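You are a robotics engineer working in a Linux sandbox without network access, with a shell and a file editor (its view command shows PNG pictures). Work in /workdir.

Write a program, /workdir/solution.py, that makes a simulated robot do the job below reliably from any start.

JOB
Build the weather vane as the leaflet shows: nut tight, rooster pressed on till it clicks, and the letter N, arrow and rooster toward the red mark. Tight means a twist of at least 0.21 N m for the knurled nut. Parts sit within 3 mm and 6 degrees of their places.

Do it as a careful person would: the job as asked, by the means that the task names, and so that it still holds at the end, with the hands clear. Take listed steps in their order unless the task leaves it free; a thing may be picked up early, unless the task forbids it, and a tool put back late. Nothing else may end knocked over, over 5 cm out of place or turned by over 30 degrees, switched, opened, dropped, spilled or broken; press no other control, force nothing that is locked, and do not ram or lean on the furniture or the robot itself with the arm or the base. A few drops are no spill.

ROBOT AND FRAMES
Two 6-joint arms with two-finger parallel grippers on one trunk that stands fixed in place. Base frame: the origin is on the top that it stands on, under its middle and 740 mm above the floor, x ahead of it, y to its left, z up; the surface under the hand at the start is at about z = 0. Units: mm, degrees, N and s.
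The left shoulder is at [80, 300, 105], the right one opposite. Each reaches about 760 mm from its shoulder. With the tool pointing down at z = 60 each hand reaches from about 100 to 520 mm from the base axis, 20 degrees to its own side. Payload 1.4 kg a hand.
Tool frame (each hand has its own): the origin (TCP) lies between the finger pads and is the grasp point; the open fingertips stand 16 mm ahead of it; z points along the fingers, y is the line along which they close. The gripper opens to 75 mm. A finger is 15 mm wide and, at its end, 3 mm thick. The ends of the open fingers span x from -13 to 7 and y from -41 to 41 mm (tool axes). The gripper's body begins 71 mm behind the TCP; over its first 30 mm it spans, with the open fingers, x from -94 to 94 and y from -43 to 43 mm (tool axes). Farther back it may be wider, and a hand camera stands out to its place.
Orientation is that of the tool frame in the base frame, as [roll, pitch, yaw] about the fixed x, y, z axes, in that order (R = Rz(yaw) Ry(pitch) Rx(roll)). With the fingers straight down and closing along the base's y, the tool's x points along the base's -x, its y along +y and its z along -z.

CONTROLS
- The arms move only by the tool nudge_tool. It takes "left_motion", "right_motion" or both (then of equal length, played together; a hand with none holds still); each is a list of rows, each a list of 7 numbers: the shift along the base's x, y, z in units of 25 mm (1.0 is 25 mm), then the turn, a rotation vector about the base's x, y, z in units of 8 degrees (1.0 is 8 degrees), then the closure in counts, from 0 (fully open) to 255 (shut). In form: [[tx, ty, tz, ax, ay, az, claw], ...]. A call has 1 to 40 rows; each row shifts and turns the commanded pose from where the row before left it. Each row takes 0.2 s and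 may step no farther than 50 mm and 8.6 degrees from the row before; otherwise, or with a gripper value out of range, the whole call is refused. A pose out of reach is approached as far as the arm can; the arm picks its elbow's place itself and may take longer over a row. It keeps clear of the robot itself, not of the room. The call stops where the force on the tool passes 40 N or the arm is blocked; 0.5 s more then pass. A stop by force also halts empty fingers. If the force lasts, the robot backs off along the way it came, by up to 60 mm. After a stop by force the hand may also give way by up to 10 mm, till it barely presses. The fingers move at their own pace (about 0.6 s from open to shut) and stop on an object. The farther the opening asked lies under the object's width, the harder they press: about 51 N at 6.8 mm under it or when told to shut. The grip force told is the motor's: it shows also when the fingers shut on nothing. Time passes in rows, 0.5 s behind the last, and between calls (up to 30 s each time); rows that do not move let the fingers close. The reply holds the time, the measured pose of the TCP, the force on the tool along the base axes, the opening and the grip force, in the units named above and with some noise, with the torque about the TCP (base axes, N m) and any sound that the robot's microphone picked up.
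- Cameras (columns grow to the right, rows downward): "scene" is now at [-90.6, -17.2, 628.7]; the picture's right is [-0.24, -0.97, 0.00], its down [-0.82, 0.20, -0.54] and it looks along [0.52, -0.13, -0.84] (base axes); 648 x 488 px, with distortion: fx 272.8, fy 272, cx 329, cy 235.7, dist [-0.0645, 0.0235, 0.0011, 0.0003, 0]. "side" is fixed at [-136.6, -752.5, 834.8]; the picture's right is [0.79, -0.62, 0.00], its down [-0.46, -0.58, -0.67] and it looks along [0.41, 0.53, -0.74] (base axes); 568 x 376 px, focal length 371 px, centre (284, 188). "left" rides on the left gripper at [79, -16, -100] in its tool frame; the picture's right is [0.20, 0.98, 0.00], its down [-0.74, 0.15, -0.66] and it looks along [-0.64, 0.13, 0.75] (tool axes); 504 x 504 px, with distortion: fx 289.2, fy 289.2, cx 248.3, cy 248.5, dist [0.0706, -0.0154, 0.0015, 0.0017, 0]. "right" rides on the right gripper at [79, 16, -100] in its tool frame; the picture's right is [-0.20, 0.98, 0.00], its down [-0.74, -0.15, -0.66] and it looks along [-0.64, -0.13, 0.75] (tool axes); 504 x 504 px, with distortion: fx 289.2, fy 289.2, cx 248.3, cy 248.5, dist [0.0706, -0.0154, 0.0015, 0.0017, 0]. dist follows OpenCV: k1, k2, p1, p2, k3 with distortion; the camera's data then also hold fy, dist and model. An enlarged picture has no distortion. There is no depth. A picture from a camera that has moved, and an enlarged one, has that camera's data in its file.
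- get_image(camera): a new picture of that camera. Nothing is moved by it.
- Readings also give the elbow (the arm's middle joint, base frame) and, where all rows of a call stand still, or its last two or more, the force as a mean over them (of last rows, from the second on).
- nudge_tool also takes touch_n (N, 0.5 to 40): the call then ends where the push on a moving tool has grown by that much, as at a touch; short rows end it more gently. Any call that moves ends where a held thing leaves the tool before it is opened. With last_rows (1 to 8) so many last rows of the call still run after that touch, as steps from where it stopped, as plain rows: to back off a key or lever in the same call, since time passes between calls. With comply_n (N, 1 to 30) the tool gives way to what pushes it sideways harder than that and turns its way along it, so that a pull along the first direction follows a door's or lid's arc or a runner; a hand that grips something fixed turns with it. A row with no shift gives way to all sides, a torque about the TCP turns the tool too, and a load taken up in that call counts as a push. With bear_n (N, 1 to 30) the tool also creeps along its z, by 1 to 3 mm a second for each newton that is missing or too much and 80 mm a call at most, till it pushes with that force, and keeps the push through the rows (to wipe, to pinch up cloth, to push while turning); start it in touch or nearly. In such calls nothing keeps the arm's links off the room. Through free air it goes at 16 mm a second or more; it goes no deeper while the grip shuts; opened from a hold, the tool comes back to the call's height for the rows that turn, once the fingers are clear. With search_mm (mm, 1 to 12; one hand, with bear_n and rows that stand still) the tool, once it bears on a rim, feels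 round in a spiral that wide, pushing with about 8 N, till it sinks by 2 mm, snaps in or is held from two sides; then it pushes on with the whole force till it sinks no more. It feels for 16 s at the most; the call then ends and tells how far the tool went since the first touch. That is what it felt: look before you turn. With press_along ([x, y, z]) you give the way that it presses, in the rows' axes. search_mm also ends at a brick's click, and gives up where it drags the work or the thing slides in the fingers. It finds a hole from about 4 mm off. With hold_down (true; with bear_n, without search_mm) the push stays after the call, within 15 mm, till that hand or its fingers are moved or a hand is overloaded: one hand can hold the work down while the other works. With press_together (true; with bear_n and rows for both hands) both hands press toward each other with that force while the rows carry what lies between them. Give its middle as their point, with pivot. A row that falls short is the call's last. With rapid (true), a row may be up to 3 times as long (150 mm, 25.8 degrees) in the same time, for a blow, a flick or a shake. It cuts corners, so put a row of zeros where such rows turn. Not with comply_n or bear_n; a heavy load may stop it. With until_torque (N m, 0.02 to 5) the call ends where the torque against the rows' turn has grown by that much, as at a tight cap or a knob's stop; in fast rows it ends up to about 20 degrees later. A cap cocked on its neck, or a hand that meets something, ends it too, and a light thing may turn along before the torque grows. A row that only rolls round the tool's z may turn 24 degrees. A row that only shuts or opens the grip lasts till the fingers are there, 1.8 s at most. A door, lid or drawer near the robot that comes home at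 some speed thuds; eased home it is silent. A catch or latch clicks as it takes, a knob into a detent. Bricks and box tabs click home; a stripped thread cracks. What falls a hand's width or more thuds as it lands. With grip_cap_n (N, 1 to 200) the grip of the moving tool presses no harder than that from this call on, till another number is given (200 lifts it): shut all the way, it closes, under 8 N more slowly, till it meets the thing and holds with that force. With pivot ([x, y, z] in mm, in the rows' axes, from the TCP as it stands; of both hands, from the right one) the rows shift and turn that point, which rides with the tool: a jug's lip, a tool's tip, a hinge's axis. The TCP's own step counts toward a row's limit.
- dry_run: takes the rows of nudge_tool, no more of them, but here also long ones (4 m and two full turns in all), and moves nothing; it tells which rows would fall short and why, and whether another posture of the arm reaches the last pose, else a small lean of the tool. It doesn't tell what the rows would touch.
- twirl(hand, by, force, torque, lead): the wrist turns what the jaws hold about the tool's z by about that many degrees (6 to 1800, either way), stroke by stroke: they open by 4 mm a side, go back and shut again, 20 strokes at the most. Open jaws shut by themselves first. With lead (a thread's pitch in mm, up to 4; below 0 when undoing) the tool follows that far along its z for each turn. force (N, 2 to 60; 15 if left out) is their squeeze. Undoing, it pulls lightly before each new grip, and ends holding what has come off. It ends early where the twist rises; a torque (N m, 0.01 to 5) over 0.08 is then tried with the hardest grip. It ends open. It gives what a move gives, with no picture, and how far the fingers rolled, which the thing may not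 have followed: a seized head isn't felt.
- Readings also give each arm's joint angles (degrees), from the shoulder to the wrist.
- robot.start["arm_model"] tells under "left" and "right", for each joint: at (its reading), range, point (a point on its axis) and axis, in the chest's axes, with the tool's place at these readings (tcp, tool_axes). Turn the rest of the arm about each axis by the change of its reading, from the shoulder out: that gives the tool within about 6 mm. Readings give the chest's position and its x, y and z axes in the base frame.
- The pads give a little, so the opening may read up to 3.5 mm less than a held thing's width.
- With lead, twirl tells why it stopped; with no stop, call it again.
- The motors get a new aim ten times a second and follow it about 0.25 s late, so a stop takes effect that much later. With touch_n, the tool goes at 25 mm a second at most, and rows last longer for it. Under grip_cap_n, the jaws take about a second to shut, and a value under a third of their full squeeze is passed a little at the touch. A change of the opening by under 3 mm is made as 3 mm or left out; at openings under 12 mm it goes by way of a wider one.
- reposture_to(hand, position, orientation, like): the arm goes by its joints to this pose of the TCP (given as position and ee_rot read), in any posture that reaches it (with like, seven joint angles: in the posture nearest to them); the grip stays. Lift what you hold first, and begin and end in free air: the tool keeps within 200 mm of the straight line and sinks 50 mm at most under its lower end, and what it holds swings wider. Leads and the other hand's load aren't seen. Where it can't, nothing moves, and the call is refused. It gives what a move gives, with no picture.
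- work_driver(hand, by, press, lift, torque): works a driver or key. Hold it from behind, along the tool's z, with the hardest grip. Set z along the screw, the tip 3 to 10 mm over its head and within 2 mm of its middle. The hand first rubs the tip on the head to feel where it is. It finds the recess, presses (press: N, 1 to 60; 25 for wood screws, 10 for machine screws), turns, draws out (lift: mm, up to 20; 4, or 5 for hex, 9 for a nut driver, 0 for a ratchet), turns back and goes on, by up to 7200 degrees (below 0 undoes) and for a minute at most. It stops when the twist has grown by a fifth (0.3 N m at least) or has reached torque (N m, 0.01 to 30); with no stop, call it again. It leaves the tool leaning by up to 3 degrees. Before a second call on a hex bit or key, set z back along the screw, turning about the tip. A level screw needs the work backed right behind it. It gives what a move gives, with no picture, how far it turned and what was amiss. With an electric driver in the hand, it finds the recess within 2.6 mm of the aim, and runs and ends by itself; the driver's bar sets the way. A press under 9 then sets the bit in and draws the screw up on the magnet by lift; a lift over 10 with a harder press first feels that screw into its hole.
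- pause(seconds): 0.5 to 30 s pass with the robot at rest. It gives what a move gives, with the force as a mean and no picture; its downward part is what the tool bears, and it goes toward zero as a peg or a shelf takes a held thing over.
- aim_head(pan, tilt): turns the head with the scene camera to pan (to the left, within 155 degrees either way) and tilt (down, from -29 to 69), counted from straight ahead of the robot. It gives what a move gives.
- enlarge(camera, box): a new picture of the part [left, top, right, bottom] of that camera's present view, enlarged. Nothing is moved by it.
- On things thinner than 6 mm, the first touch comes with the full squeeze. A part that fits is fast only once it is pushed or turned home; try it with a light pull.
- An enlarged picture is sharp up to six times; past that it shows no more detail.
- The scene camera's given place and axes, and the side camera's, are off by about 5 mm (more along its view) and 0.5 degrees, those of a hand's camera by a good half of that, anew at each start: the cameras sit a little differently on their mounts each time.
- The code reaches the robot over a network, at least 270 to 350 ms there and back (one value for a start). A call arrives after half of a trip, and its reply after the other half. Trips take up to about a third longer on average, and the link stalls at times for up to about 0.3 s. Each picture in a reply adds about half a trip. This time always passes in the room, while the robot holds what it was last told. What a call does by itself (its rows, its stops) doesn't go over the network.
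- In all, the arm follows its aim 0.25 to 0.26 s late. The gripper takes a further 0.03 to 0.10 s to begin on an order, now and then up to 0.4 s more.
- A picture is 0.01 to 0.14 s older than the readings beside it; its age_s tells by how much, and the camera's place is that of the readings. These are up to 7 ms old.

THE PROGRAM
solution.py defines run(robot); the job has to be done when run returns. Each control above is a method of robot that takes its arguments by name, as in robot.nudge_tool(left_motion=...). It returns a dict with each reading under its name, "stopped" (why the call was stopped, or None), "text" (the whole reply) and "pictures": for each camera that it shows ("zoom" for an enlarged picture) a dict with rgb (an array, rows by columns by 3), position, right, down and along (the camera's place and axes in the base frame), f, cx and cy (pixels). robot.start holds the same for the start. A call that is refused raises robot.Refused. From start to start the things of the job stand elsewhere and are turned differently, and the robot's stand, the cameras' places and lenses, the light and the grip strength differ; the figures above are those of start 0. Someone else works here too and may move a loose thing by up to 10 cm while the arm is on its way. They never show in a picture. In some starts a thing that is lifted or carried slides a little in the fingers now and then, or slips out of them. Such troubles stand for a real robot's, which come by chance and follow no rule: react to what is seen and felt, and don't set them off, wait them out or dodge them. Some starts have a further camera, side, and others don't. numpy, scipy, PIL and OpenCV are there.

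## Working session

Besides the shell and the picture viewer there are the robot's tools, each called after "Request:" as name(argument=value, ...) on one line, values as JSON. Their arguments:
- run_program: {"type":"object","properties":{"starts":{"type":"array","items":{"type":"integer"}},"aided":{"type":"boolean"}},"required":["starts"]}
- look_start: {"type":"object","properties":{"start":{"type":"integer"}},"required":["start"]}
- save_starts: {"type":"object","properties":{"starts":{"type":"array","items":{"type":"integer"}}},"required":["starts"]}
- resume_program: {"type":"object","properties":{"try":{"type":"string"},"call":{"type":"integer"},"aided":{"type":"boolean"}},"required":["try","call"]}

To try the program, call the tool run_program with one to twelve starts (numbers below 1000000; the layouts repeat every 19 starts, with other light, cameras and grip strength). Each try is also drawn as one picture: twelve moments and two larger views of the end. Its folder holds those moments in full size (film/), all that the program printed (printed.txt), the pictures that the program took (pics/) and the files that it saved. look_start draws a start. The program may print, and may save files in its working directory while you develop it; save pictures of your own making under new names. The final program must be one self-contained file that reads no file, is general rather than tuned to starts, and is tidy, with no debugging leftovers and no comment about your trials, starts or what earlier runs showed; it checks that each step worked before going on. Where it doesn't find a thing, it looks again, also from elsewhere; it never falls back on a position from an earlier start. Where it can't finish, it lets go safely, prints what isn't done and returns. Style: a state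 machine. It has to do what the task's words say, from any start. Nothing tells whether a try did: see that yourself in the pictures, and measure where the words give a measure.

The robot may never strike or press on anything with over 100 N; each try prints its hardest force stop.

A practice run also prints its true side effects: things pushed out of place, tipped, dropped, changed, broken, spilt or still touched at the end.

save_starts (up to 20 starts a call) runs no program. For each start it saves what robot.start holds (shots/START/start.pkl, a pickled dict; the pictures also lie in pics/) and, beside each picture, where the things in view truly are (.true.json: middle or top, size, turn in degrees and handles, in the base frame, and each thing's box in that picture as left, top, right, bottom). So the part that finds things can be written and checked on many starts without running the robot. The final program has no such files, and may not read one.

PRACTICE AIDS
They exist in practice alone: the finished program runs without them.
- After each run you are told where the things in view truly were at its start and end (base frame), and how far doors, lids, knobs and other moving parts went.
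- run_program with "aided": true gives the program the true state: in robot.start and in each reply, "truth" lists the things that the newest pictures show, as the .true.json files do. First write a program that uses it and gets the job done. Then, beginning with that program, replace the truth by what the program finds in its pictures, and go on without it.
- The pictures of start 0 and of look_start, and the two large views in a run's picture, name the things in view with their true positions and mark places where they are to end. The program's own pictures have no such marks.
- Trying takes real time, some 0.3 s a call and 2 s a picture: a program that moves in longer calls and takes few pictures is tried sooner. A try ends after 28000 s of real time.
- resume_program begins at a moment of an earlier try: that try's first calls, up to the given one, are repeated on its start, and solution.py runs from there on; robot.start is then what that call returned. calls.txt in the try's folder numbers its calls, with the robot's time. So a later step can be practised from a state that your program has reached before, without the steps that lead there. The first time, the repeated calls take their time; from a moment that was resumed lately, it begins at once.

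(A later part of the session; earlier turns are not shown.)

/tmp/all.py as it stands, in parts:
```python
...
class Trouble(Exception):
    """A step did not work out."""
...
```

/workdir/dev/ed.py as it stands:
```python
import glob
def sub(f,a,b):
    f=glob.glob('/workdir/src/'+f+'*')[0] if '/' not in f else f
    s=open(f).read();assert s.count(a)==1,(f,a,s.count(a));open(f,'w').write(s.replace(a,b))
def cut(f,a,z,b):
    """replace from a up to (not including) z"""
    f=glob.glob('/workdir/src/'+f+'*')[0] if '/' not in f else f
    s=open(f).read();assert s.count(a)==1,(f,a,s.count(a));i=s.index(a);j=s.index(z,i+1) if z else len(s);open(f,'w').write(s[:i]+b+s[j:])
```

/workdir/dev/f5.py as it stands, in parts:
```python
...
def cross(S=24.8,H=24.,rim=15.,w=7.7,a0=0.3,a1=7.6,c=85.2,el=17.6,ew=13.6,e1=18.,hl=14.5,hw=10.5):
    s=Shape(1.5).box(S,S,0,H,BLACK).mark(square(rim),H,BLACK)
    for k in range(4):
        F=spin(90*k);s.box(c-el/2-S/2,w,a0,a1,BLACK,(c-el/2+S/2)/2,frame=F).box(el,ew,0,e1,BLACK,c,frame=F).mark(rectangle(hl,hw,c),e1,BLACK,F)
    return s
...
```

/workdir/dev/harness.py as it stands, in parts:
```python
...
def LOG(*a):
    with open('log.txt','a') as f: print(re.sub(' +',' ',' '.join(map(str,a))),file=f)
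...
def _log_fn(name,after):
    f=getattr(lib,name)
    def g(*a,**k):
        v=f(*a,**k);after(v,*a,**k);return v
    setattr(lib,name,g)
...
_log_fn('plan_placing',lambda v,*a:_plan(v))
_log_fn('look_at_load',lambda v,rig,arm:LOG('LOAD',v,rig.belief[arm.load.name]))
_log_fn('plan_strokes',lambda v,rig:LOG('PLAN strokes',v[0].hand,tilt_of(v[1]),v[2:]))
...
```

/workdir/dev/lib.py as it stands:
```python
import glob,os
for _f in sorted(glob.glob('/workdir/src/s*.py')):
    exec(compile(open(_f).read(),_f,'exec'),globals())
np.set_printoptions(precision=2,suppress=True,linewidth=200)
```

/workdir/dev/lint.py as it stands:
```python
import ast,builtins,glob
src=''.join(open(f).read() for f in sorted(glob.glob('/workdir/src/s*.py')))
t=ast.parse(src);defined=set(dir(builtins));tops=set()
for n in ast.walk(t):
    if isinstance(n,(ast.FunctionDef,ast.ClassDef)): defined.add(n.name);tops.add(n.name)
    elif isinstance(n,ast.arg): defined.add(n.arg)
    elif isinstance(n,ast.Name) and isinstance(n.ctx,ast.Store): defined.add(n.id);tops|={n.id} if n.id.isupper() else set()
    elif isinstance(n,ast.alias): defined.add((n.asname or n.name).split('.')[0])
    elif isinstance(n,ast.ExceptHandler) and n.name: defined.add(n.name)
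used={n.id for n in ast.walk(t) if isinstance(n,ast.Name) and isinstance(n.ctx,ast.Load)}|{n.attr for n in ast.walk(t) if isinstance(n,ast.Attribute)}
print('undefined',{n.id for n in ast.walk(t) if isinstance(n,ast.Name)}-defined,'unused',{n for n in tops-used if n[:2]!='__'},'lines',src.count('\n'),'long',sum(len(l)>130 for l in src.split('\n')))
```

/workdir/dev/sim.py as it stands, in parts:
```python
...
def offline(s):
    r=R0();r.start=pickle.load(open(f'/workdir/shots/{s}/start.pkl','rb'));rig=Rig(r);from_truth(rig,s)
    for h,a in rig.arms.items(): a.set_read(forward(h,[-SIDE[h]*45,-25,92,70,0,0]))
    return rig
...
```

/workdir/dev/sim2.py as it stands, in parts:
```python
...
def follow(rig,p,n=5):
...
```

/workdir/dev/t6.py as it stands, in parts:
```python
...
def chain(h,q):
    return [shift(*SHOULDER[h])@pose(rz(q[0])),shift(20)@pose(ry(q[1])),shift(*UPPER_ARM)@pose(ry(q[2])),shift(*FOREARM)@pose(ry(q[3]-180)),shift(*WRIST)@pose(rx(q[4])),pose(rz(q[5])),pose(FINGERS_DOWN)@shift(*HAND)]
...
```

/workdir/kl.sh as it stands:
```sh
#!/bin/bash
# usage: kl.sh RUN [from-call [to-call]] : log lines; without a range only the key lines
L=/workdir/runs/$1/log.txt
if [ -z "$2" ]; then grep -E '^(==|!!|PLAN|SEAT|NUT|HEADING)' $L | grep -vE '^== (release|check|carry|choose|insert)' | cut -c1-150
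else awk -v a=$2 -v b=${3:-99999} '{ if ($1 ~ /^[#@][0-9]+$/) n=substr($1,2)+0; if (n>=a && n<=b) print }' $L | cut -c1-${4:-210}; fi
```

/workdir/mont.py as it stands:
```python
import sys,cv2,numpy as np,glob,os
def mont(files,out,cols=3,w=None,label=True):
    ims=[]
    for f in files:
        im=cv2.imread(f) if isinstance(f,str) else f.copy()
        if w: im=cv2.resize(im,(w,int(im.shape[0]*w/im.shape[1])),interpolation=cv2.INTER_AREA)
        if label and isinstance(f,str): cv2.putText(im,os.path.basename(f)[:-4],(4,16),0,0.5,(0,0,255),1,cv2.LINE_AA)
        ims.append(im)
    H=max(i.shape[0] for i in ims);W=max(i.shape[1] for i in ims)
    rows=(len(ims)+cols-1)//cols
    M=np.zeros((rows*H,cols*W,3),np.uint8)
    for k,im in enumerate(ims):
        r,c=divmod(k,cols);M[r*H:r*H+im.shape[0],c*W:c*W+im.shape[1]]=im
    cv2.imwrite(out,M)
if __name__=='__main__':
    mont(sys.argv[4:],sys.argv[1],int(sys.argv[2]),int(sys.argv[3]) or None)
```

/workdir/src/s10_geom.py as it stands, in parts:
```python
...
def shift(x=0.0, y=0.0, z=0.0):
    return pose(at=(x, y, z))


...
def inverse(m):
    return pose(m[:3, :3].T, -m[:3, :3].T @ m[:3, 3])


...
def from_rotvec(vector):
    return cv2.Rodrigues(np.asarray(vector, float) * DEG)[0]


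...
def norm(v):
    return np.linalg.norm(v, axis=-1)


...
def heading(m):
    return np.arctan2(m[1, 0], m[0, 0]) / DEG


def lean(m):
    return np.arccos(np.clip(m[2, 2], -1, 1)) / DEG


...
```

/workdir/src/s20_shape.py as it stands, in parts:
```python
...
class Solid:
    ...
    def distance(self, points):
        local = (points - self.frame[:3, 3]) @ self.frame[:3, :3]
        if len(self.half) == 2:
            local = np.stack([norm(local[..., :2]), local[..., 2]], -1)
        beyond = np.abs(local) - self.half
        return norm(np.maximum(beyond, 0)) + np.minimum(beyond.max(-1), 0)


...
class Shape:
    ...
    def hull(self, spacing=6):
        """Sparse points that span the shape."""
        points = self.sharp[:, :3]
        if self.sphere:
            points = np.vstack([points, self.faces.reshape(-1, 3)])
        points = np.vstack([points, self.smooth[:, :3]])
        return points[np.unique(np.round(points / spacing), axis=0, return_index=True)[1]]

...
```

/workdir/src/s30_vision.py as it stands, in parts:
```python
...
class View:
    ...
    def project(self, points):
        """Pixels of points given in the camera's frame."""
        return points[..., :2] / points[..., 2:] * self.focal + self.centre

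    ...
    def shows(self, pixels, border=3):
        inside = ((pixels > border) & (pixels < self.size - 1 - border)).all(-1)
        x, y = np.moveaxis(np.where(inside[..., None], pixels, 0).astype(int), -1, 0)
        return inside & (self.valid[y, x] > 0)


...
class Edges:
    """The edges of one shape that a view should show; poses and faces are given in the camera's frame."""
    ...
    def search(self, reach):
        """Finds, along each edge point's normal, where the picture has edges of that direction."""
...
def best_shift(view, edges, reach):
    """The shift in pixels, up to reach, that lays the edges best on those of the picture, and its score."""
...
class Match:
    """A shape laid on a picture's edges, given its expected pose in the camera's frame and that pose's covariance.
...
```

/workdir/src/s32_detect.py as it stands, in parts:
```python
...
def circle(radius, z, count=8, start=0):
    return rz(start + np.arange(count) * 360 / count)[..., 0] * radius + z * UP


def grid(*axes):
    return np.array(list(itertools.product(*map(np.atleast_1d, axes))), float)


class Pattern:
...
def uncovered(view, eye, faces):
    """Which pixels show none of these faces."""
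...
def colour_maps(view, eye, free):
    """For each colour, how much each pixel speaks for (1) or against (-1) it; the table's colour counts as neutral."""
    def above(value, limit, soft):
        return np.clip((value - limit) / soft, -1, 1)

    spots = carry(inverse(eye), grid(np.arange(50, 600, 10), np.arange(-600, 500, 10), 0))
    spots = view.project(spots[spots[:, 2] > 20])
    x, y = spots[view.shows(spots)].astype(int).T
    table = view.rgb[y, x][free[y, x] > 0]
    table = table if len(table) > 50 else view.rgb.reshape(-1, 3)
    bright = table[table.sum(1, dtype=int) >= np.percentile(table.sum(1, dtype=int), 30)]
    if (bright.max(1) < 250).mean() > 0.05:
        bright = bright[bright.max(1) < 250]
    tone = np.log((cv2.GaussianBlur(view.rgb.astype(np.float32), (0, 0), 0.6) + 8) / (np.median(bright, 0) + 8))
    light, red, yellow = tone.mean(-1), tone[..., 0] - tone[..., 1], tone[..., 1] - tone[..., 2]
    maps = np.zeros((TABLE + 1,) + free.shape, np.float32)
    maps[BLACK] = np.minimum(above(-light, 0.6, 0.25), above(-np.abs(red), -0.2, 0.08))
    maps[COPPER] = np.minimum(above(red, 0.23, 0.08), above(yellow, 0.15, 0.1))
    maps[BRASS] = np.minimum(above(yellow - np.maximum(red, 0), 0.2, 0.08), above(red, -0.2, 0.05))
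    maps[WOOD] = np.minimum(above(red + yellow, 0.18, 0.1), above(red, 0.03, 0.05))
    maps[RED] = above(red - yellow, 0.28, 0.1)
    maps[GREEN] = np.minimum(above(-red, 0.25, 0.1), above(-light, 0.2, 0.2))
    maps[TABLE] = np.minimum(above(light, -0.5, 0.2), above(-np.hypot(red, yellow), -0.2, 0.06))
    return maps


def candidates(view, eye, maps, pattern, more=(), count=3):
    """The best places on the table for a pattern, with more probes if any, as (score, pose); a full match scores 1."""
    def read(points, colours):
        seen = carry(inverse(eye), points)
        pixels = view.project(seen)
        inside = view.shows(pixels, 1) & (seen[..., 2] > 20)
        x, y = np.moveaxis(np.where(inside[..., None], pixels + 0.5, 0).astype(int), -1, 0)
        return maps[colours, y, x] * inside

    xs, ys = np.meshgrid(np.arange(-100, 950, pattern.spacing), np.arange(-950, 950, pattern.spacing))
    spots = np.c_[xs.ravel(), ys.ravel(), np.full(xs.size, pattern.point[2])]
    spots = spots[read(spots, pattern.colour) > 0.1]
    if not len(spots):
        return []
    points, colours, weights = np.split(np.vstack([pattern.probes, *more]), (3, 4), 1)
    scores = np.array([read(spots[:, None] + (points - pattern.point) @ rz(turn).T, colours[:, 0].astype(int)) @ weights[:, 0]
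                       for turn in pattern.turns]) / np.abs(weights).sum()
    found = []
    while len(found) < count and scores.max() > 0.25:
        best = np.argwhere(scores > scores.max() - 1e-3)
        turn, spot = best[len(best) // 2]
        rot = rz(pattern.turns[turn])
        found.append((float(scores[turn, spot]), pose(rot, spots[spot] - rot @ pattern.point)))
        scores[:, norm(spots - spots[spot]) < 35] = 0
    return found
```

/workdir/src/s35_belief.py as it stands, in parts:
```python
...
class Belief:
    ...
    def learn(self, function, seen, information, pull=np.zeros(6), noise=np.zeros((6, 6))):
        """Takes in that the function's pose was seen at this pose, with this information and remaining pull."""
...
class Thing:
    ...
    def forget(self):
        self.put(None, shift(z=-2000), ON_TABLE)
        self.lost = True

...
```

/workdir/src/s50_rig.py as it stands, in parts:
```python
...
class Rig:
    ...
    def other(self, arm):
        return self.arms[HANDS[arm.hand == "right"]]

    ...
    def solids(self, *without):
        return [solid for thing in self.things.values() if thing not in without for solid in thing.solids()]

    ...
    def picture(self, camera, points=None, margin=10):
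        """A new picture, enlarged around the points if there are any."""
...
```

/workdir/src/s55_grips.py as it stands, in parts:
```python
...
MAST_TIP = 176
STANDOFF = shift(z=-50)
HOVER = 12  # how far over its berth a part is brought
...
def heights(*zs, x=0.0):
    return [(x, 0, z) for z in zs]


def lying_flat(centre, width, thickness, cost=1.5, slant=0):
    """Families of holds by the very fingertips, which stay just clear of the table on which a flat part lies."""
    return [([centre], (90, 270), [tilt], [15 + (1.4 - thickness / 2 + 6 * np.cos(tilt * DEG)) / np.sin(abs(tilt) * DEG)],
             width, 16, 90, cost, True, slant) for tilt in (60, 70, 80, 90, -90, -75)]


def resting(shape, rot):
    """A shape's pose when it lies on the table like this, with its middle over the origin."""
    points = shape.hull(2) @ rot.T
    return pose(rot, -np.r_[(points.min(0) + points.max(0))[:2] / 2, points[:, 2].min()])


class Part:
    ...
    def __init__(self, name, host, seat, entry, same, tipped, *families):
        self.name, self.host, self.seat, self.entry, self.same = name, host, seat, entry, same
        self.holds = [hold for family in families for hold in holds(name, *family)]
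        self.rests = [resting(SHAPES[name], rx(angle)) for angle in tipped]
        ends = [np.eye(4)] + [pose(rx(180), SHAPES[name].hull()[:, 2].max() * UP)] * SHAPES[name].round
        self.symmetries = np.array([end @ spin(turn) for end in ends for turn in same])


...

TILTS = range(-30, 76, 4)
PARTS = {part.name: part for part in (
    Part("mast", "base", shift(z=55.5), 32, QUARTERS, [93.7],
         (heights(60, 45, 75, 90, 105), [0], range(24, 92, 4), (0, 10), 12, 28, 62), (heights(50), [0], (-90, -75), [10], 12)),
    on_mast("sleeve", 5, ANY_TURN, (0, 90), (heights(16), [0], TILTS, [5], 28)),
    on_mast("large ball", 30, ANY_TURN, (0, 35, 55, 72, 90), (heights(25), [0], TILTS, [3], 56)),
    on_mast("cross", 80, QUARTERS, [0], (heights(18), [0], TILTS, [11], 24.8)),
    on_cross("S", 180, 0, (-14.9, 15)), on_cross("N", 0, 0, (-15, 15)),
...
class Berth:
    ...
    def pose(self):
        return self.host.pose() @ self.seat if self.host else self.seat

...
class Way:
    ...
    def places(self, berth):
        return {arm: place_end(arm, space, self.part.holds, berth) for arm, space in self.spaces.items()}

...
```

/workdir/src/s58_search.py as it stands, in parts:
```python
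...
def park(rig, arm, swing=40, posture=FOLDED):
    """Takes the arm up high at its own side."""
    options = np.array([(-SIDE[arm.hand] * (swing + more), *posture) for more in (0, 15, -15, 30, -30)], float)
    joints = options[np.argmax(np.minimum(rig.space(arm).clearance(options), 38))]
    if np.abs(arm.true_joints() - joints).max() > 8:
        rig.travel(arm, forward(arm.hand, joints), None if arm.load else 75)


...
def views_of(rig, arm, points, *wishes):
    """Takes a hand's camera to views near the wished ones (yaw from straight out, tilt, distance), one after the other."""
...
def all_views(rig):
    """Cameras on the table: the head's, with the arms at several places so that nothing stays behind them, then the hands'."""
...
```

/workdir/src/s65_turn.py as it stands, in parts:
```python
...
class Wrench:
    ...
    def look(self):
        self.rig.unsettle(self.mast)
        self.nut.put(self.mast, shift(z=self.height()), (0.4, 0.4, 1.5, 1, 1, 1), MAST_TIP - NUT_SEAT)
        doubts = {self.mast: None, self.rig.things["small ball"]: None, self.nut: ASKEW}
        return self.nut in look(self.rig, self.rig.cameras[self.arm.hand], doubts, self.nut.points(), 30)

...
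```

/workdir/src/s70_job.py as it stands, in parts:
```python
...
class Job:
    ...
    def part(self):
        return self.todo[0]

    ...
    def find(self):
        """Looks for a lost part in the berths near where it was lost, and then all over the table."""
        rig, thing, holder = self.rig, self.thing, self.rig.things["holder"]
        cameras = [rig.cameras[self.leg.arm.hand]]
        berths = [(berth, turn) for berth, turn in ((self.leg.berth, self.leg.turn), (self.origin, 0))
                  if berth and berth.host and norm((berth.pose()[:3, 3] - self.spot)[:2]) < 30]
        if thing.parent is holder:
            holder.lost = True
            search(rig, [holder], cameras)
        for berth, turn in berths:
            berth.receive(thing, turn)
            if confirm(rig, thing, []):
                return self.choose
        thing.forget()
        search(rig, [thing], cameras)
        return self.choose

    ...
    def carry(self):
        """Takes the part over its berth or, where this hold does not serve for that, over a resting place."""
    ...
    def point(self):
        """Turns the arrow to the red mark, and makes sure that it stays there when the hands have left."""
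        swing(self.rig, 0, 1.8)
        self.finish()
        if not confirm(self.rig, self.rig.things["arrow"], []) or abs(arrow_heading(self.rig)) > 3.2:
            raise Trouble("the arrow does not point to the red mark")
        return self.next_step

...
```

```bash
cd /workdir/dev && python3 - <<'E'
from ed import *
cut('s32','def candidates(','    xs, ys = np.meshgrid','''def read(view, eye, maps, points, colours):
    """What the colour maps say at these points."""
    seen = carry(inverse(eye), points)
    pixels = view.project(seen)
    inside = view.shows(pixels, 1) & (seen[..., 2] > 20)
    x, y = np.moveaxis(np.where(inside[..., None], pixels + 0.5, 0).astype(int), -1, 0)
    return maps[colours, y, x] * inside


def candidates(view, eye, maps, pattern, more=(), count=3):
    """The best places on the table for a pattern, with more probes if any, as (score, pose); a full match scores 1."""
''')
sub('s32','''    xs, ys = np.meshgrid(np.arange(-100, 950, pattern.spacing), np.arange(-950, 950, pattern.spacing))
    spots = np.c_[xs.ravel(), ys.ravel(), np.full(xs.size, pattern.point[2])]
    spots = spots[read(spots, pattern.colour) > 0.1]
''','''    spots = grid(range(-100, 950, pattern.spacing), range(-950, 950, pattern.spacing), pattern.point[2])
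    spots = spots[read(view, eye, maps, spots, pattern.colour) > 0.1]
''')
sub('s32','''    scores = np.array([read(spots[:, None] + (points - pattern.point) @ rz(turn).T, colours[:, 0].astype(int)) @ weights[:, 0]
                       for turn in pattern.turns]) / np.abs(weights).sum()
''','''    scores = np.array([read(view, eye, maps, spots[:, None] + (points - pattern.point) @ rz(turn).T, colours[:, 0].astype(int))
                       @ weights[:, 0] for turn in pattern.turns]) / np.abs(weights).sum()
''')
sub('s32','''    return np.array(list(itertools.product(*map(np.atleast_1d, axes))), float)''','''    return np.stack(np.meshgrid(*axes, indexing="ij"), -1).reshape(-1, len(axes)).astype(float)''')
sub('s32','''    return maps


def read''','''    relief = np.abs(light - cv2.medianBlur(light.astype(np.float32), 5))
    maps[STEEL] = np.minimum(above(np.abs(light - cv2.blur(light, (15, 15))), 0.08, 0.04), maps[TABLE])
    return maps


def read''')
sub('s32','''    relief = np.abs(light - cv2.medianBlur(light.astype(np.float32), 5))
''','')
sub('s55','''        self.rests = [resting(SHAPES[name], rx(angle)) for angle in tipped]
''','''        self.rests = [resting(SHAPES[name], rx(angle)) for angle in tipped]
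        self.size = max(norm(carry(rest, SHAPES[name].hull())[:, :2]).max() for rest in self.rests)
        self.colour = int(SHAPES[name].sharp[0, 12])
''')
open('/workdir/src/s59_hunt.py','w').write('''# ---------------------------------------------------------------- finding a part that has fallen or been moved

LYING = np.array([3, 3, 4, 5, 5, 4])
NOTHING = np.zeros((0, 3, 3))


def blots(rig, camera, part, near, tried):
    """Places within reach where a picture shows the part's colour and nothing is known to be; near and new ones first."""
    view, eye = rig.picture(camera), camera.pose()
    free = cv2.erode(uncovered(view, eye, rig.faces()), np.ones((5, 5), np.uint8))
    spots = grid(range(-100, 700, 4), range(-900, 900, 4), 6)
    shown = read(view, eye, (colour_maps(view, eye, free) > 0) * free, spots, part.colour).astype(np.float32)
    shown *= np.min([norm(spots - shoulder) for shoulder in SHOULDER.values()], 0) < 650
    for solid in STAND + rig.things["leaflet"].solids() + rig.things["can"].solids():
        shown *= solid.distance(spots) > 15
    density = cv2.GaussianBlur(shown.reshape(200, -1), (0, 0), part.size / 10).ravel()
    worth = np.where(density > 0.02, np.minimum(density * 4, 0.5) + density / 4 - norm((spots - near)[:, :2]) / 1500, -np.inf)
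    for spot in tried:
        worth[norm(spots - spot) < part.size + 10] -= 0.3
    for _ in range(3):
        spot = spots[worth.argmax()]
        if worth.max() > -0.4:
            close = norm(spots - spot) < part.size + 15
            worth[close] = -np.inf
            yield np.average(spots[close], 0, shown[close] + 1e-6)


def ground(rig, spot):
    """The height at which something that has fallen on this spot comes to lie."""
    return max(height * (rig.things[name].solids()[0].distance(spot * (1, 1, 0) + UP) < 0)
               for name, height in (("base", 17), ("holder", 14)))


def lay(rig, camera, part, spot):
    """How well, and at which pose, the part best fits an enlarged picture if it lies somehow near this spot."""
    shape, reach = SHAPES[part.name], 0.3 * part.size + 30
    spot = np.r_[spot[:2], ground(rig, spot)]
    view = rig.picture(camera, spot + circle(part.size + reach, 10), 0)
    eye, trials, best = inverse(camera.pose()), [], (0, None)
    for rest in part.rests:
        for turn in np.arange(0, 1 if shape.round and lean(rest) < 1 else 360, max(2, 240 / part.size)):
            guess, middle = eye @ pose(rz(turn), spot) @ rest, carry(eye, spot)
            edges = Edges(view, shape, guess, NOTHING, 150)
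            pixels, score = best_shift(view, edges, min(reach * edges.scale, 200))
            ray = view.ray(view.project(middle) + pixels)
            trials.append((score, shift(*ray * (middle @ eye[:3, 2]) / (ray @ eye[:3, 2]) - middle) @ guess))
    root = np.kron(np.eye(2), eye[:3, :3]) * LYING
    faces = carry(eye, rig.faces())
    for _, guess in sorted(trials, key=lambda trial: -trial[0])[:10]:
        match = Match(view, shape, guess, root @ root.T, faces)
        worth = match.found * min(match.count / 60, 1) * min(match.unhidden / 0.6, 1)
        best = max(best, (worth, camera.pose() @ match.pose), key=lambda entry: entry[0])
    return best


def make_sure(rig, part, where):
    """Looks closely from several sides at what seems to be the part; if it is, its pose is known afterwards."""
    thing, seen = rig.things[part.name], 0
    points = carry(where, thing.shape.hull())
    arm = min(rig.arms.values(), key=lambda arm: abs(norm(points.mean(0) - SHOULDER[arm.hand]) - 330))
    park(rig, rig.other(arm))
    for camera in views_of(rig, arm, points, (0, 0, 200 + part.size)):
        found, where = lay(rig, camera, part, points.mean(0))
        if found < 0.55:
            return False
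    thing.put(None, where, LYING * (1, 1, 2, 1.5, 1.5, 1))
    for camera in views_of(rig, arm, thing.points(), *[(yaw, 25, 170 + part.size) for yaw in (0, -55, 55)]):
        seen += bool(look(rig, camera, {thing: NUDGED}, margin=20))
    if seen < 2:
        thing.forget()
        return False
    lies_flat(rig, part)
    return True


def lies_flat(rig, part):
    """A part that seems to lie on the table in one of its natural ways is taken to do so exactly."""
    thing = rig.things[part.name]
    where = thing.pose()
    if thing.points()[:, 2].min() < 3.5:
        ups = np.array([(rest @ symmetry)[2, :3] for rest in part.rests for symmetry in part.symmetries])
        up = where[:3, :3] @ ups[np.argmax(ups @ where[2, :3])]
        if up[2] > np.cos(7 * DEG) and not (thing.shape.sphere and abs(where[2, 2]) < 0.9):
            middle = thing.points().mean(0)
            where = shift(*middle) @ pose(from_rotvec(np.cross(up, UP) / DEG)) @ shift(*-middle) @ where
        where = shift(z=-carry(where, thing.shape.hull(2))[:, 2].min()) @ where
        rig.belief.learn(thing.pose, where, np.diag([0, 0, 4, 1, 1, 0]))


def hunt(rig, part, near, first):
    """Finds a part that was lost near a place, with the first cameras and then from ever more places."""
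    tried = []
    for count, camera in enumerate(itertools.chain(first, all_views(rig))):
        for spot in [*blots(rig, camera, part, near, tried), *[near] * (count < 6)]:
            tried.append(spot)
            found, where = lay(rig, camera, part, spot)
            if found > 0.5 and make_sure(rig, part, where):
                return
    raise Trouble(f"the {part.name} is nowhere to be seen")


''')
sub('s70','''        search(rig, [thing], cameras)
        return self.choose''','''        hunt(rig, self.part, self.spot, cameras)
        return self.choose''')
H='/workdir/dev/harness.py'
sub(H,"_log_fn('look_at_load'","""_log_fn('lay',lambda v,rig,cam,part,spot:LOG('HUNT lay',cam.name,'call',rig.robot.n,spot.round(),'%.2f'%v[0],*(() if v[1] is None else (v[1][:3,3].round(),'up',v[1][2,:3],'yaw %.0f'%heading(v[1])))))
_log_fn('make_sure',lambda v,rig,part,w:LOG('HUNT sure',v,rig.things[part.name].pose()[:3,3].round(1),'up',rig.things[part.name].pose()[2,:3],'low %.1f'%rig.things[part.name].points()[:,2].min()))
_log_fn('look_at_load'""")
sub('/workdir/kl.sh','|HEADING','|HEADING|HUNT|DROP')
E
cat > t2.py <<'E'
from sim2 import *
import sys,time
# offline fallen-part planning: random poses
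rng=np.random.default_rng(int(sys.argv[1]))
for name in sys.argv[2:]:
    p=PARTS[name];o=[];t0=time.time()
    for k in range(8):
        s=int(rng.integers(19));rig=offline(s)
        for q in PARTS.values():
            if q is p: break
            rig.things[q.name].put(rig.things[q.host],q.seat,ON_TABLE)
        th=rig.things[name];solids=rig.solids(th)+STAND
        while True:
            spot=np.r_[rig.things['base'].pose()[:2,3]+rng.normal(size=2)*170,0]
            F=pose(rz(rng.uniform(0,360)),spot)@p.rests[rng.integers(len(p.rests))]
            if min(so.distance(carry(F,th.shape.hull())).min() for so in solids)>8 and 100<spot[0]<600: break
        th.put(None,F,ON_TABLE);t1=time.time()
        r=follow(rig,p);o.append('%d(%d,%d,%d):%s[%ds]'%(s,*spot[:2],lean(F),r,time.time()-t1))
    print(name,' '.join(o),flush=True)
E
(timeout 570 python3 t2.py 1 mast sleeve 'large ball' cross nut 'small ball' > /tmp/a.txt 2>&1 &) ; timeout 570 python3 t2.py 2 arrow N E rooster > /tmp/b.txt 2>&1; cat /tmp/a.txt /tmp/b.txt
```

```text
mast 8(535,-45,93):NONE[6s] 9(494,-36,93):R72/1.3[0s] 16(539,-1,93):NONE[5s] 14(229,-198,93):R80/0.8[0s] 8(548,-160,93):R-75/1.6[0s] 4(448,-408,93):R64/2.0[0s] 6(369,-311,93):R84/2.0[0s] 12(136,-369,93):R-90/5.3~L48/1.0[2s]
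sleeve 10(217,-314,0):L46/1.6[10s] 3(329,-205,0):R46/1.5[10s] 16(329,-159,90):R70/1.5[0s] 1(146,97,90):NONE[22s] 9(482,-169,90):NONE[21s] 9(444,-295,90):R70/2.7[2s] 5(168,-403,90):R62/1.3[0s] 4(192,-270,0):R30/2.1[11s]
large ball 11(484,-182,0):L50/1.7[0s] 7(279,180,72):L74/2.1[0s] 6(529,-291,90):NONE[23s] 8(263,-87,90):L66/0.7[0s] 14(281,-14,90):R70/0.7[0s] 18(223,-240,90):R62/0.6[0s] 11(117,-53,90):R74/1.4[0s] 18(518,-309,0):R46/1.4[0s]
cross 4(448,-715,0):R34/0.2[0s] 2(277,-234,0):L46/0.5[0s] 2(153,-3,0):L46/0.5[0s] 9(261,-192,0):R42/0.6[0s] 1(331,-436,0):R38/0.4[0s] 3(536,-353,0):R38/0.4[0s] 0(598,-102,0):R42/0.4[0s] 3(245,-533,0):R38/0.5[0s]
nut 9(192,-153,0):R34/0.2[0s] 8(543,-224,0):R34/0.1[0s] 9(292,-49,90):R74/1.0[0s] 16(269,101,0):R38/0.2[0s] 7(188,107,90):L70/0.7[0s] 11(565,5,90):NONE[21s] 7(389,352,0):L34/1.0[0s] 7(246,170,0):L38/0.5[0s]
small ball 18(396,40,0):R34/0.0[0s] 14(137,34,48):R50/0.3[0s] 4(159,71,48):R-30/3.1>R34/0.2[4s] 7(479,246,70):NONE[22s] 11(304,-4,0):L46/1.3[0s] 8(214,58,90):L66/2.7[2s] 13(163,-186,90):L70/3.8[2s] 17(425,-313,90):NONE[25s]
arrow 15(212,-93,90):NONE[54s] 14(599,2,90):NONE[53s] 15(182,-148,90):R74/1.0@30[1s] 10(370,-231,90):NONE[53s] 11(212,-257,0):R26/2.8@300[1s] 11(392,-476,90):NONE[59s] 4(515,-162,90):NONE[67s] 11(241,-371,90):R74/0.9@30[2s]
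N 0(239,-117,90):NONE[45s] 2(254,95,90):Le70/3.6[4s] 9(258,-63,90):Le90/3.6[4s] 15(130,114,90):Re90/3.2[4s] 4(241,-380,90):Re-75/10.1_Le60/6.4>Re28/0.6[23s] 7(424,329,90):Le-90/8.9_Re90/3.2[10s] 17(148,-238,90):NONE[50s] 1(459,-190,90):Re-90/10.7_Re80/3.6[9s]
```

```bash
cd /workdir/dev && python3 - <<'E'
from ed import *
sub('s55','''TILTS = range(-30, 76, 4)
''','''TILTS = [*range(-30, 76, 4), *SIDEWAYS]
''')
sub('s55','''STANDOFF = shift''','''SIDEWAYS = (82, 90, 104, 118, 132, -48, -62, -76, -90, -104)  # tilts for parts that lie on their side
STANDOFF = shift''')
sub('s55','''for tilt in (60, 70, 80, 90, -90, -75)]''','''for tilt in (60, 70, *SIDEWAYS)]''')
sub('s55','''(heights(50), [0], (-90, -75), [10], 12)),''','''(heights(50), [0], SIDEWAYS[2:], [10], 12)),''')
sub('s55','''QUARTERS, [0], (heights(18), [0], TILTS, [11], 24.8)),''','''QUARTERS, (0, 180), (heights(18), [0], TILTS, [11], 24.8),
            ([(45, 0, 4), (64, 0, 4)], (0, 180), (0, 20, 40, 140, 160, 180, 200), [11], 7.7, 24, 20, 1, False)),''')
E
(timeout 570 python3 t2.py 1 mast sleeve 'large ball' cross nut 'small ball' > /tmp/a.txt 2>&1 &) ; timeout 570 python3 t2.py 2 arrow N E rooster > /tmp/b.txt 2>&1; cat /tmp/a.txt /tmp/b.txt
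```

```text
mast 8(535,-45,93):R-62/1.1[0s] 9(494,-36,93):R72/1.3[0s] 16(539,-1,93):R132/5.5~L48/1.1[2s] 14(229,-198,93):R80/0.8[0s] 8(548,-160,93):R-62/1.0[0s] 4(448,-408,93):R64/2.0[0s] 6(369,-311,93):R84/2.0[0s] 12(136,-369,93):R-90/5.3~L48/1.0[2s]
sleeve 10(217,-314,0):L46/1.6[13s] 3(329,-205,0):R46/1.5[14s] 16(329,-159,90):R70/1.5[0s] 1(146,97,90):NONE[60s] 9(482,-169,90):R-62/2.1[0s] 9(444,-295,90):R-62/2.3[0s] 5(168,-403,90):R62/1.3[0s] 4(192,-270,0):R30/2.1[18s]
large ball 11(484,-182,0):L50/1.7[0s] 7(279,180,72):L82/1.4[0s] 6(529,-291,90):R-62/1.0[0s] 8(263,-87,90):L66/0.7[0s] 14(281,-14,90):R70/0.7[0s] 18(223,-240,90):R62/0.6[0s] 11(117,-53,90):L90/1.1[0s] 18(518,-309,0):R46/1.4[0s]
cross 4(289,-559,180):R180/6.9~L-30/2.7>R34/0.2[3s] 0(164,-95,0):R38/0.5[0s] 18(470,-344,180):R180/7.2~L70/1.1[1s] 0(232,-239,180):R160/6.9~L50/0.9[1s] 17(141,-107,0):R42/0.6[0s] 9(522,263,180):L160/7.5~R42/1.0[1s] 0(307,-390,0):R42/0.4[0s] 18(488,-303,180):R160/7.1~L66/0.9[1s]
nut 3(586,-78,0):L46/3.1>R34/0.1[2s] 16(182,29,90):L74/1.0[0s] 18(487,-145,90):NONE[29s] 11(304,-4,0):L46/1.5[0s] 8(214,58,90):L74/1.3[0s] 13(163,-186,90):R82/1.0[0s] 17(425,-313,90):R82/1.3[0s] 13(587,78,90):L70/1.5[0s]
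small ball 4(471,-483,0):R34/0.0[0s] 7(188,106,48):L38/0.1[0s] 5(499,-72,70):NONE[62s] 11(338,-477,70):R-30/2.4>R34/0.0[0s] 15(558,-45,48):R-14/2.7>L38/0.0[4s] 14(240,-473,48):R38/0.3[0s] 4(149,-550,0):R34/0.0[0s] 6(440,122,0):R34/0.1[0s]
arrow 15(212,-93,90):L90/1.4@330[2s] 14(599,2,90):R-48/3.0@165[6s] 15(182,-148,90):R82/0.9@30[2s] 10(370,-231,90):NONE[63s] 11(212,-257,0):R26/2.8@300[2s] 11(392,-476,90):R90/0.9@30[2s] 4(515,-162,90):NONE[63s] 11(241,-371,90):R82/0.8@30[2s]
N 0(239,-117,90):NONE[41s] 2(254,95,90):Le70/3.6[4s] 9(258,-63,90):Le90/3.6[4s] 15(130,114,90):Re90/3.2[4s] 4(241,-380,90):Re-62/8.6_Le-48/5.7>Re32/0.4[25s] 7(424,329,90):Le-90/8.9_Re90/3.2[9s] 17(148,-238,90):NONE[49s] 1(459,-190,90):Re-90/10.8_Re70/3.7[9s]
E 11(445,-104,90):NONE[41s] 0(398,-252,90):NONE[93s] 10(581,35,90):NONE[33s] 18(440,-42,90):Le-48/5.2>L28/2.6>R28/0.4[8s] 13(480,242,90):Le90/9.3_Re-62/3.3[7s] 4(550,-442,90):Re-62/7.8_Le90/2.7[7s] 17(505,-37,90):Re-48/3.5[3s] 10(486,60,90):NONE[33s]
```

```bash
cd /workdir && python3 dev/lint.py 2>&1 | tail -20; cd dev && python3 -c "import harness"
```

```text
undefined set() unused set() lines 2627 long 8
```

Request:
run_program(starts=[15,5])

```text
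start 15: the program ran to its end; ended at 345 s after 168 calls; force stops 0; side effects: none; picture: runs/026_start15/film.png
truly, at the start (base frame, mm): vane mast middle [397.0, 248.0, 115.0], turned -72.0 degrees; spacer sleeve middle [343.0, 101.0, 13.0], turned -144.0 degrees; large copper ball middle [242.0, -236.0, 25.0], turned 110.0 degrees; compass cross middle [428.0, -298.0, 12.0], turned 137.0 degrees; north letter middle [277.0, 325.0, 41.0], turned -72.0 degrees; east letter middle [314.0, 211.0, 41.0], turned -72.0 degrees; south letter middle [259.0, 382.0, 41.0], turned -72.0 degrees; west letter middle [296.0, 268.0, 41.0], turned -72.0 degrees; small copper ball middle [268.0, -25.0, 16.0], turned -177.0 degrees; vane arrow middle [567.0, 174.0, 23.0], turned -66.0 degrees; knurled nut middle [133.0, -211.0, 7.0], turned -100.0 degrees; copper rooster middle [354.0, 381.0, 70.0], turned -72.0 degrees; letter holder middle [329.0, 310.0, 22.0], turned -72.0 degrees; arrow stand middle [519.0, 223.0, 16.0], turned -85.0 degrees; weather vane leaflet middle [699.0, -235.0, 133.0], turned -91.0 degrees; porch watering can middle [740.0, 400.0, 151.0], turned -85.0 degrees
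truly, at the end (base frame, mm): vane mast middle [390.0, 0.0, 128.0], turned -90.0 degrees; spacer sleeve middle [343.0, 101.0, 13.0], turned -144.0 degrees; large copper ball middle [242.0, -236.0, 25.0], turned 110.0 degrees; compass cross middle [428.0, -298.0, 12.0], turned 137.0 degrees; north letter middle [277.0, 325.0, 41.0], turned -72.0 degrees; east letter middle [314.0, 211.0, 41.0], turned -72.0 degrees; south letter middle [259.0, 382.0, 41.0], turned -72.0 degrees; west letter middle [296.0, 268.0, 41.0], turned -72.0 degrees; small copper ball middle [268.0, -25.0, 16.0], turned -177.0 degrees; vane arrow middle [387.0, -5.0, 227.0], turned -122.0 degrees; knurled nut middle [133.0, -211.0, 7.0], turned -100.0 degrees; copper rooster middle [354.0, 381.0, 70.0], turned -72.0 degrees; letter holder middle [329.0, 310.0, 22.0], turned -72.0 degrees
pick: the rooster is not where it was
pick: the rooster is not where it was
pick: the rooster is not where it was
pick: the rooster is not where it was
Not done: rooster
calls 168 real 288

start 5: the program ran to its end; ended at 405 s after 210 calls; force stops 0; side effects: none; picture: runs/026_start5/film.png
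truly, at the start (base frame, mm): vane mast middle [331.0, -62.0, 115.0], turned -98.0 degrees; spacer sleeve middle [227.0, -223.0, 13.0], turned -88.0 degrees; large copper ball middle [186.0, -587.0, 25.0], turned 31.0 degrees; compass cross middle [360.0, -498.0, 12.0], turned 100.0 degrees; north letter middle [258.0, 60.0, 41.0], turned -98.0 degrees; east letter middle [240.0, -59.0, 41.0], turned -98.0 degrees; south letter middle [266.0, 119.0, 41.0], turned -98.0 degrees; west letter middle [249.0, 1.0, 41.0], turned -98.0 degrees; small copper ball middle [275.0, -680.0, 16.0], turned -79.0 degrees; vane arrow middle [535.0, 59.0, 23.0], turned -91.0 degrees; knurled nut middle [43.0, -445.0, 7.0], turned -15.0 degrees; copper rooster middle [351.0, 76.0, 70.0], turned -98.0 degrees; arrow stand middle [450.0, 20.0, 16.0], turned -90.0 degrees; weather vane leaflet middle [668.0, -461.0, 133.0], turned -86.0 degrees; letter holder middle [298.0, 24.0, 22.0], turned -98.0 degrees; porch watering can middle [690.0, 150.0, 151.0], turned -85.0 degrees
truly, at the end (base frame, mm): vane mast middle [340.0, -250.0, 128.0], turned -180.0 degrees; spacer sleeve middle [227.0, -223.0, 13.0], turned -88.0 degrees; large copper ball middle [186.0, -587.0, 25.0], turned 31.0 degrees; compass cross middle [360.0, -498.0, 12.0], turned 100.0 degrees; north letter middle [258.0, 60.0, 41.0], turned -98.0 degrees; east letter middle [240.0, -59.0, 41.0], turned -98.0 degrees; south letter middle [266.0, 119.0, 41.0], turned -98.0 degrees; west letter middle [249.0, 1.0, 41.0], turned -98.0 degrees; small copper ball middle [275.0, -680.0, 16.0], turned -79.0 degrees; vane arrow middle [340.0, -244.0, 227.0], turned 88.0 degrees; knurled nut middle [43.0, -445.0, 7.0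], turned -15.0 degrees; copper rooster middle [340.0, -262.0, 293.0], turned 88.0 degrees
calls 210 real 339
```

```bash
cd /workdir && ./kl.sh 026_start5 | tail -22; ./kl.sh 026_start15 | tail -24; ./kl.sh 026_start15 108 122 200
```

```text
SEAT arrow [-0.35 0.86 0. 0.02 0.03 0.15]
== pick arrow call 96 t174 real150
PLAN arrow right tilt 42 w 21.8 cost 0.1 turn 0 -> mast final [ 336. -252. 205.]
PLAN arrow right tilt 41 w 21.8 cost 0.0 turn 0 -> mast final [ 336. -252. 205.]
SEAT arrow [-0.02 0.01 -0.77 0.27 2.08 -0.22]
== offer_arrow rooster call 133 t237 real209
HEADING -0.7
HEADING -0.7
HEADING 91.0
== pick rooster call 143 t281 real249
PLAN rooster right tilt 48 w 8 cost 0.3 turn 0 -> arrow final [ 333. -253. 248.]
PLAN rooster right tilt 48 w 8 cost 0.1 turn 0 -> arrow final [ 333. -254. 248.]
== click rooster call 171 t327 real288
SEAT rooster [ 0.16 0.11 -0.15 -0.88 -1.32 -1.06]
== point rooster call 178 t336 real297
HEADING 91.6
HEADING 71.7
HEADING 35.1
HEADING -1.4
== finish rooster call 203 t387 real331
HEADING -2.0
== finish - call 209 t400 real338
HEADING -31.6
HEADING -31.6
== pick rooster call 122 t206 real185
PLAN rooster left tilt 66 w 18.4 cost 3.7 turn 0 -> arrow final [392. -1. 250.]
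!! TROUBLE pick rooster call 128 Trouble('the rooster is not where it was')
== recover rooster call 128 t227 real198
== find rooster call 130 t230 real199
== offer_arrow rooster call 140 t252 real216
HEADING -31.6
HEADING -31.6
== pick rooster call 140 t252 real220
PLAN rooster left tilt 66 w 18.4 cost 4.7 turn 0 -> arrow final [392. -0. 250.]
!! TROUBLE pick rooster call 146 Trouble('the rooster is not where it was')
== recover rooster call 146 t276 real234
== find rooster call 148 t279 real236
== offer_arrow rooster call 158 t301 real252
HEADING -31.6
HEADING -31.6
== pick rooster call 158 t301 real268
PLAN rooster left tilt 66 w 18.4 cost 5.7 turn 0 -> arrow final [392. -0. 250.]
!! TROUBLE pick rooster call 164 Trouble('the rooster is not where it was')
== recover rooster call 164 t337 real285
== give_up rooster call 166 t340 real286
== finish rooster call 166 t340 real286
 @108 holder found 0.95 n184 off[ 0.6 1. 0.9 0.8 -0.1 0.4] sd[2.2 2. 2.3 0.4 0.5 0.5] cpu0.1
 @108 rooster found 0.59 n710 off[-0.4 -0.1 -0.2 -0.3 -2. 1.1] sd[0.4 0.8 1.4 0.5 0.5 0.4] cpu0.0
 @108 rooster found 0.62 n711 off[-0.4 -0.2 -0.2 -0.2 -2.8 1.4] sd[4. 1.9 3.9 1.2 3.7 1.9] cpu0.1
#109 t181.7 l n17 d[ 7.4 -39.6 -48.8 22.9 -35. -6.7] c145 -> p[311.7, 329.5, 114.5] F[0.8, 0.1, 1.1] M[0.01, 0.02, -0.03] gap32.7/0 
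 @110 holder found 0.78 n82 off[-1.9 0.8 -0.1 0.2 0.1 0.4] sd[1.7 1.7 1.8 0.3 0.4 0.4] cpu0.1
 @110 holder found 0.89 n78 off[-3.9 -3.2 9.4 2.2 2.5 2.2] sd[4.3 2.1 4.2 1.1 3.8 1.6] cpu0.1
 @110 S found 0.26 n129 off[ 0.6 1.8 -1.8 -0.8 -1.2 -1.2] sd[1. 1. 1.6 1.6 2. 1.6] cpu0.0
 @110 N found 0.34 n254 off[-0.4 0.1 -5.8 -3.3 -4.6 -2.6] sd[1. 1.1 1.9 1.6 2. 1.6] cpu0.0
 @110 rooster found 0.53 n539 off[ 0.6 3.6 -6.7 -1.6 -1.2 -1.7] sd[0.4 1.3 1.7 0.6 0.5 0.5] cpu0.1
 @110 rooster found 0.52 n550 off[ 0.6 3.8 -7.4 -1.5 -1.9 -1.9] sd[4. 1.9 4.1 1.1 3.8 1.7] cpu0.1
!! TROUBLE pick rooster call 110 Trouble('the rooster is not where it was')
== recover rooster call 110 t182 real166
#111 t184.0 r n1 d[ 0.6 0.3 -1.2 -0.3 0.1 0.2] c0 -> p[247.7, -457.2, 290.0] F[1.1, -0.7, 2.6] M[0.06, 0.02, -0.02] gap75.1/0 
#112 t185.0 l n1 d[-1.2 -0.1 -0.1 -0.2 0.6 -0.3] c145 -> p[311.7, 329.5, 114.3] F[-0.3, -0.1, 0.3] M[0.01, -0.02, 0.04] gap32.7/0 
== choose rooster call 112 t185 real167
== find rooster call 112 t185 real167
#114 t189.2 l n9 d[ 0.1 1.6 132.9 -0. -0. -0. ] c145 -> p[311.1, 331.8, 246.5] F[0.1, 0.7, -2.2] M[0.01, -0.03, -0.01] gap32.7/0 
#115 t191.7 l n8 d[-65.2 122.2 42.7 -21.3 13.3 27.3] c0 -> p[245.9, 454.4, 289.0] F[-0.9, -1.6, -2.3] M[0.02, -0.03, 0.04] gap74.8/0 
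 @118 holder found 0.79 n443 off[-7.2 -3.2 0.2 0.3 0.1 0.2] sd[8.4 7.1 5.3 0.2 2.1 3.4] cpu0.1
#121 t206.5 r n34 d[ 12.3 763.1 -154.3 -16. -32.5 87.4] c0 -> p[260.1, 304.6, 139.1] F[-0.3, -2.6, -0.4] M[0.03, 0.02, 0.05] gap75.1/0 
 @122 holder found 0.75 n121 off[ 0.4 3.6 0.5 0.4 -0.8 0.3] sd[4.1 2.6 4.2 0.4 0.8 0.5] cpu0.1
 @122 holder found 0.78 n120 off[ 0.1 3.3 1.4 0.6 -0.6 0.4] sd[5.7 2.8 5.8 1.3 4. 1.3] cpu0.1
 @122 S found 0.98 n152 off[-0.6 0.5 -0.8 0.5 0.5 -0.7] sd[0.8 1.1 1.7 1.5 2. 1.5] cpu0.1
 @122 N found 0.93 n264 off[-0.1 -0.1 -0.5 0.2 -0.8 0.2] sd[0.7 0.8 1.1 1.5 2. 1.5] cpu0.0
 @122 W found 0.97 n65 off[-0.6 -0.8 -0.1 -0.1 -0.2 -0.3] sd[0.6 0.7 1. 0.9 0.9 0.5] cpu0.0
 @122 rooster found 0.66 n636 off[-0.5 -0.7 0.4 -0.1 -2.7 -0.2] sd[0.6 1. 1.2 1.3 2.4 1.3] cpu0.1
 @122 rooster found 0.66 n636 off[-0.5 -0.7 0.4 -0.1 -2.8 -0.2] sd[1.4 4. 1.7 3.3 5.5 3.4] cpu0.1
== choose rooster call 122 t206 real184
== offer_arrow rooster call 122 t206 real184
HEADING -31.6
HEADING -31.6
== pick rooster call 122 t206 real185
```

View /workdir/runs/026_start5/film.png

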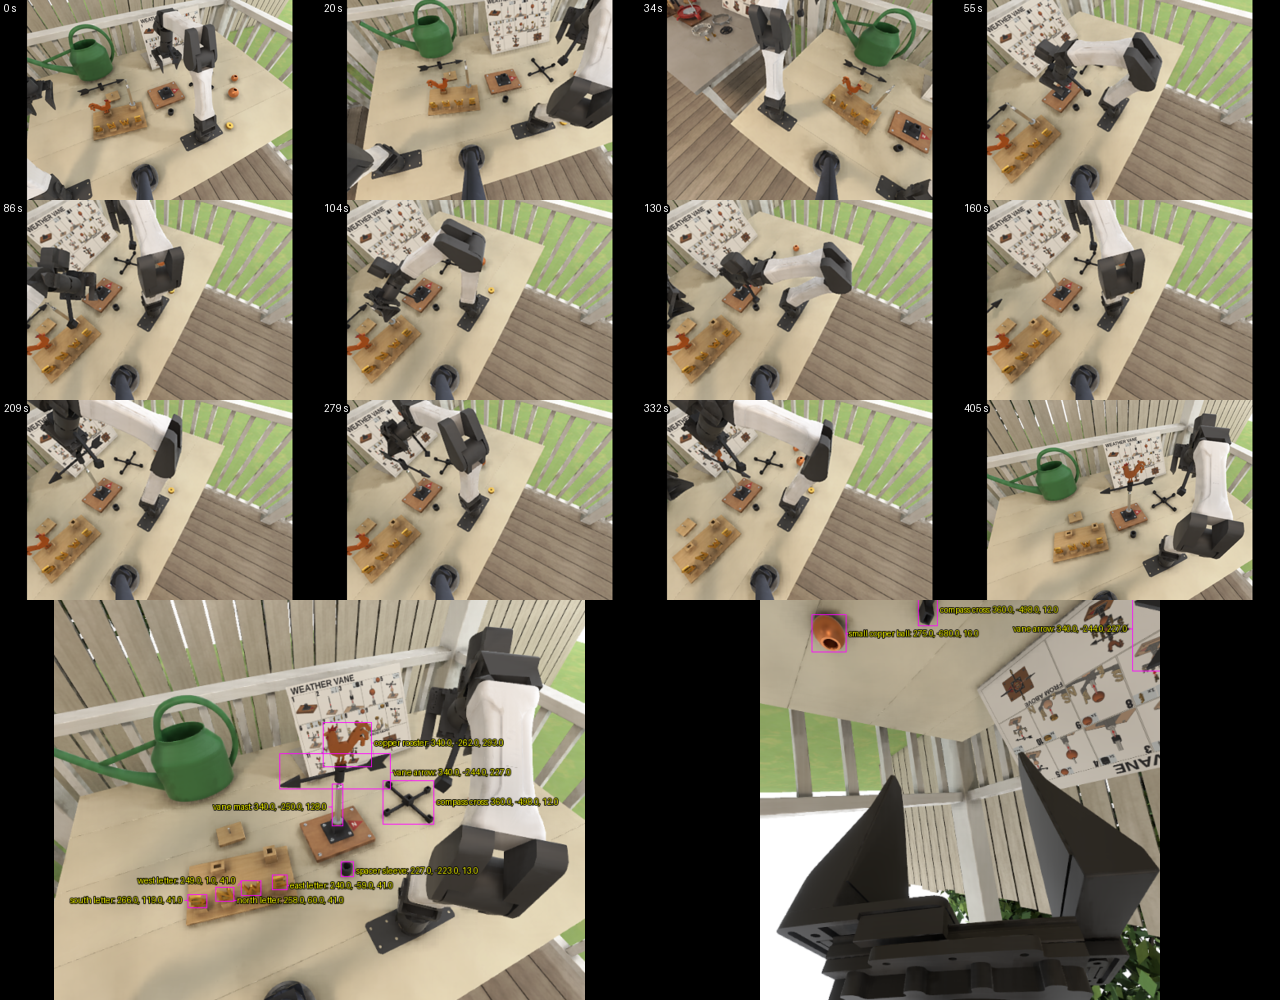

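```bash
cd /workdir && python3 mont.py v/a.png 3 500 runs/026_start15/ov/0108.jpg runs/026_start15/ov/0110.jpg runs/026_start15/ov/0122.jpg; grep -n "base\|SEAT mast" runs/026_start5/log.txt | head -30 | cut -c1-150
```

```text
7: @7 base found 0.61 n500 off[-0.6 -1.2 -2.8 0.6 2.5 3.8] sd[11.7 10.9 10.5 0.5 2.2 3.4] cpu0.1
21: @29 base found 0.79 n900 off[11.1 9. 0.3 -2.8 2. -0.4] sd[17.4 18.3 11.8 3. 3. 2.8] cpu0.1
23: @31 base found 0.74 n500 off[-2.6 -1.5 -0.3 0.1 0.2 0.1] sd[3.2 2.7 2.9 0.6 0.5 0.6] cpu0.1
25: @33 base found 0.73 n916 off[-1.8 3.2 -2.3 -0.5 -0.5 -0.2] sd[2. 2.2 2.5 0.4 0.4 0.5] cpu0.1
27: @35 base found 0.68 n946 off[ 0.8 -1.4 -1.2 1. 0.1 0.4] sd[2.3 2. 2.3 0.5 0.4 0.4] cpu0.1
29: @37 base found 0.81 n899 off[ 0.5 -1.8 1.5 0.3 0.1 0.1] sd[1.5 1.6 2. 0.3 0.4 0.4] cpu0.1
33: @41 base found 0.73 n500 off[ 8. -2.3 -3.6 1.3 0.7 -3.2] sd[23.8 24.5 12.7 3. 3. 2.7] cpu0.1
35: @43 base found 0.68 n500 off[-1.9 0.9 0.4 0.1 -0. -0.6] sd[2.2 2.1 2.7 0.4 0.4 0.4] cpu0.1
37: @45 base found 0.60 n500 off[-1.9 -0.4 0.7 -0.1 -0.2 0.1] sd[1.4 1.4 1.7 0.3 0.3 0.3] cpu0.1
39: @47 base found 0.66 n500 off[ 0.6 4.1 0.3 -0.8 0. 0.1] sd[2.3 1.9 2.6 0.5 0.4 0.5] cpu0.1
41: @49 base found 0.69 n500 off[ 1.9 -0.6 0.9 0.2 0.1 -0.2] sd[1.6 1.6 1.9 0.3 0.3 0.3] cpu0.1
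45:PLAN mast right tilt 64 w 12 cost 0.3 turn 270 -> base final [ 336. -253. 55.]
73:PLAN mast right tilt 64 w 12 cost 0.0 turn 270 -> base final [ 335. -253. 55.]
78: @63 base found 0.89 n193 off[-1.8 -3.5 2.8 0.2 -0.1 -0.1] sd[2.6 2.9 2.8 0.5 0.3 0.5] cpu0.0
83: @66 base found 0.83 n267 off[ 0. -0.1 0. -0.1 0.1 0. ] sd[0.2 0.8 1.8 0.2 0.2 0.2] cpu0.0
88: @69 base found 0.80 n294 off[-0. 0.1 -0.2 -0.1 0.1 0. ] sd[0.2 0.8 1.6 0.2 0.2 0.2] cpu0.0
93: @72 base found 0.71 n513 off[-0.3 0.4 -1.2 -0.1 0. 0.1] sd[0.1 0.7 1.6 0.2 0.2 0.2] cpu0.0
95: @73 base found 0.76 n173 off[-1.5 1.6 -2.4 -0.2 -0.2 0.3] sd[1.1 0.9 1. 0.3 0.3 0.3] cpu0.1
103: @77 base found 0.80 n501 off[ 1. 1. -1.1 0.2 0.2 0.2] sd[0.7 0.9 1.9 0.3 0.3 0.3] cpu0.0
106:SEAT mast [ 0.44 0.04 -0.63 0.21 0.17 0.25]
```

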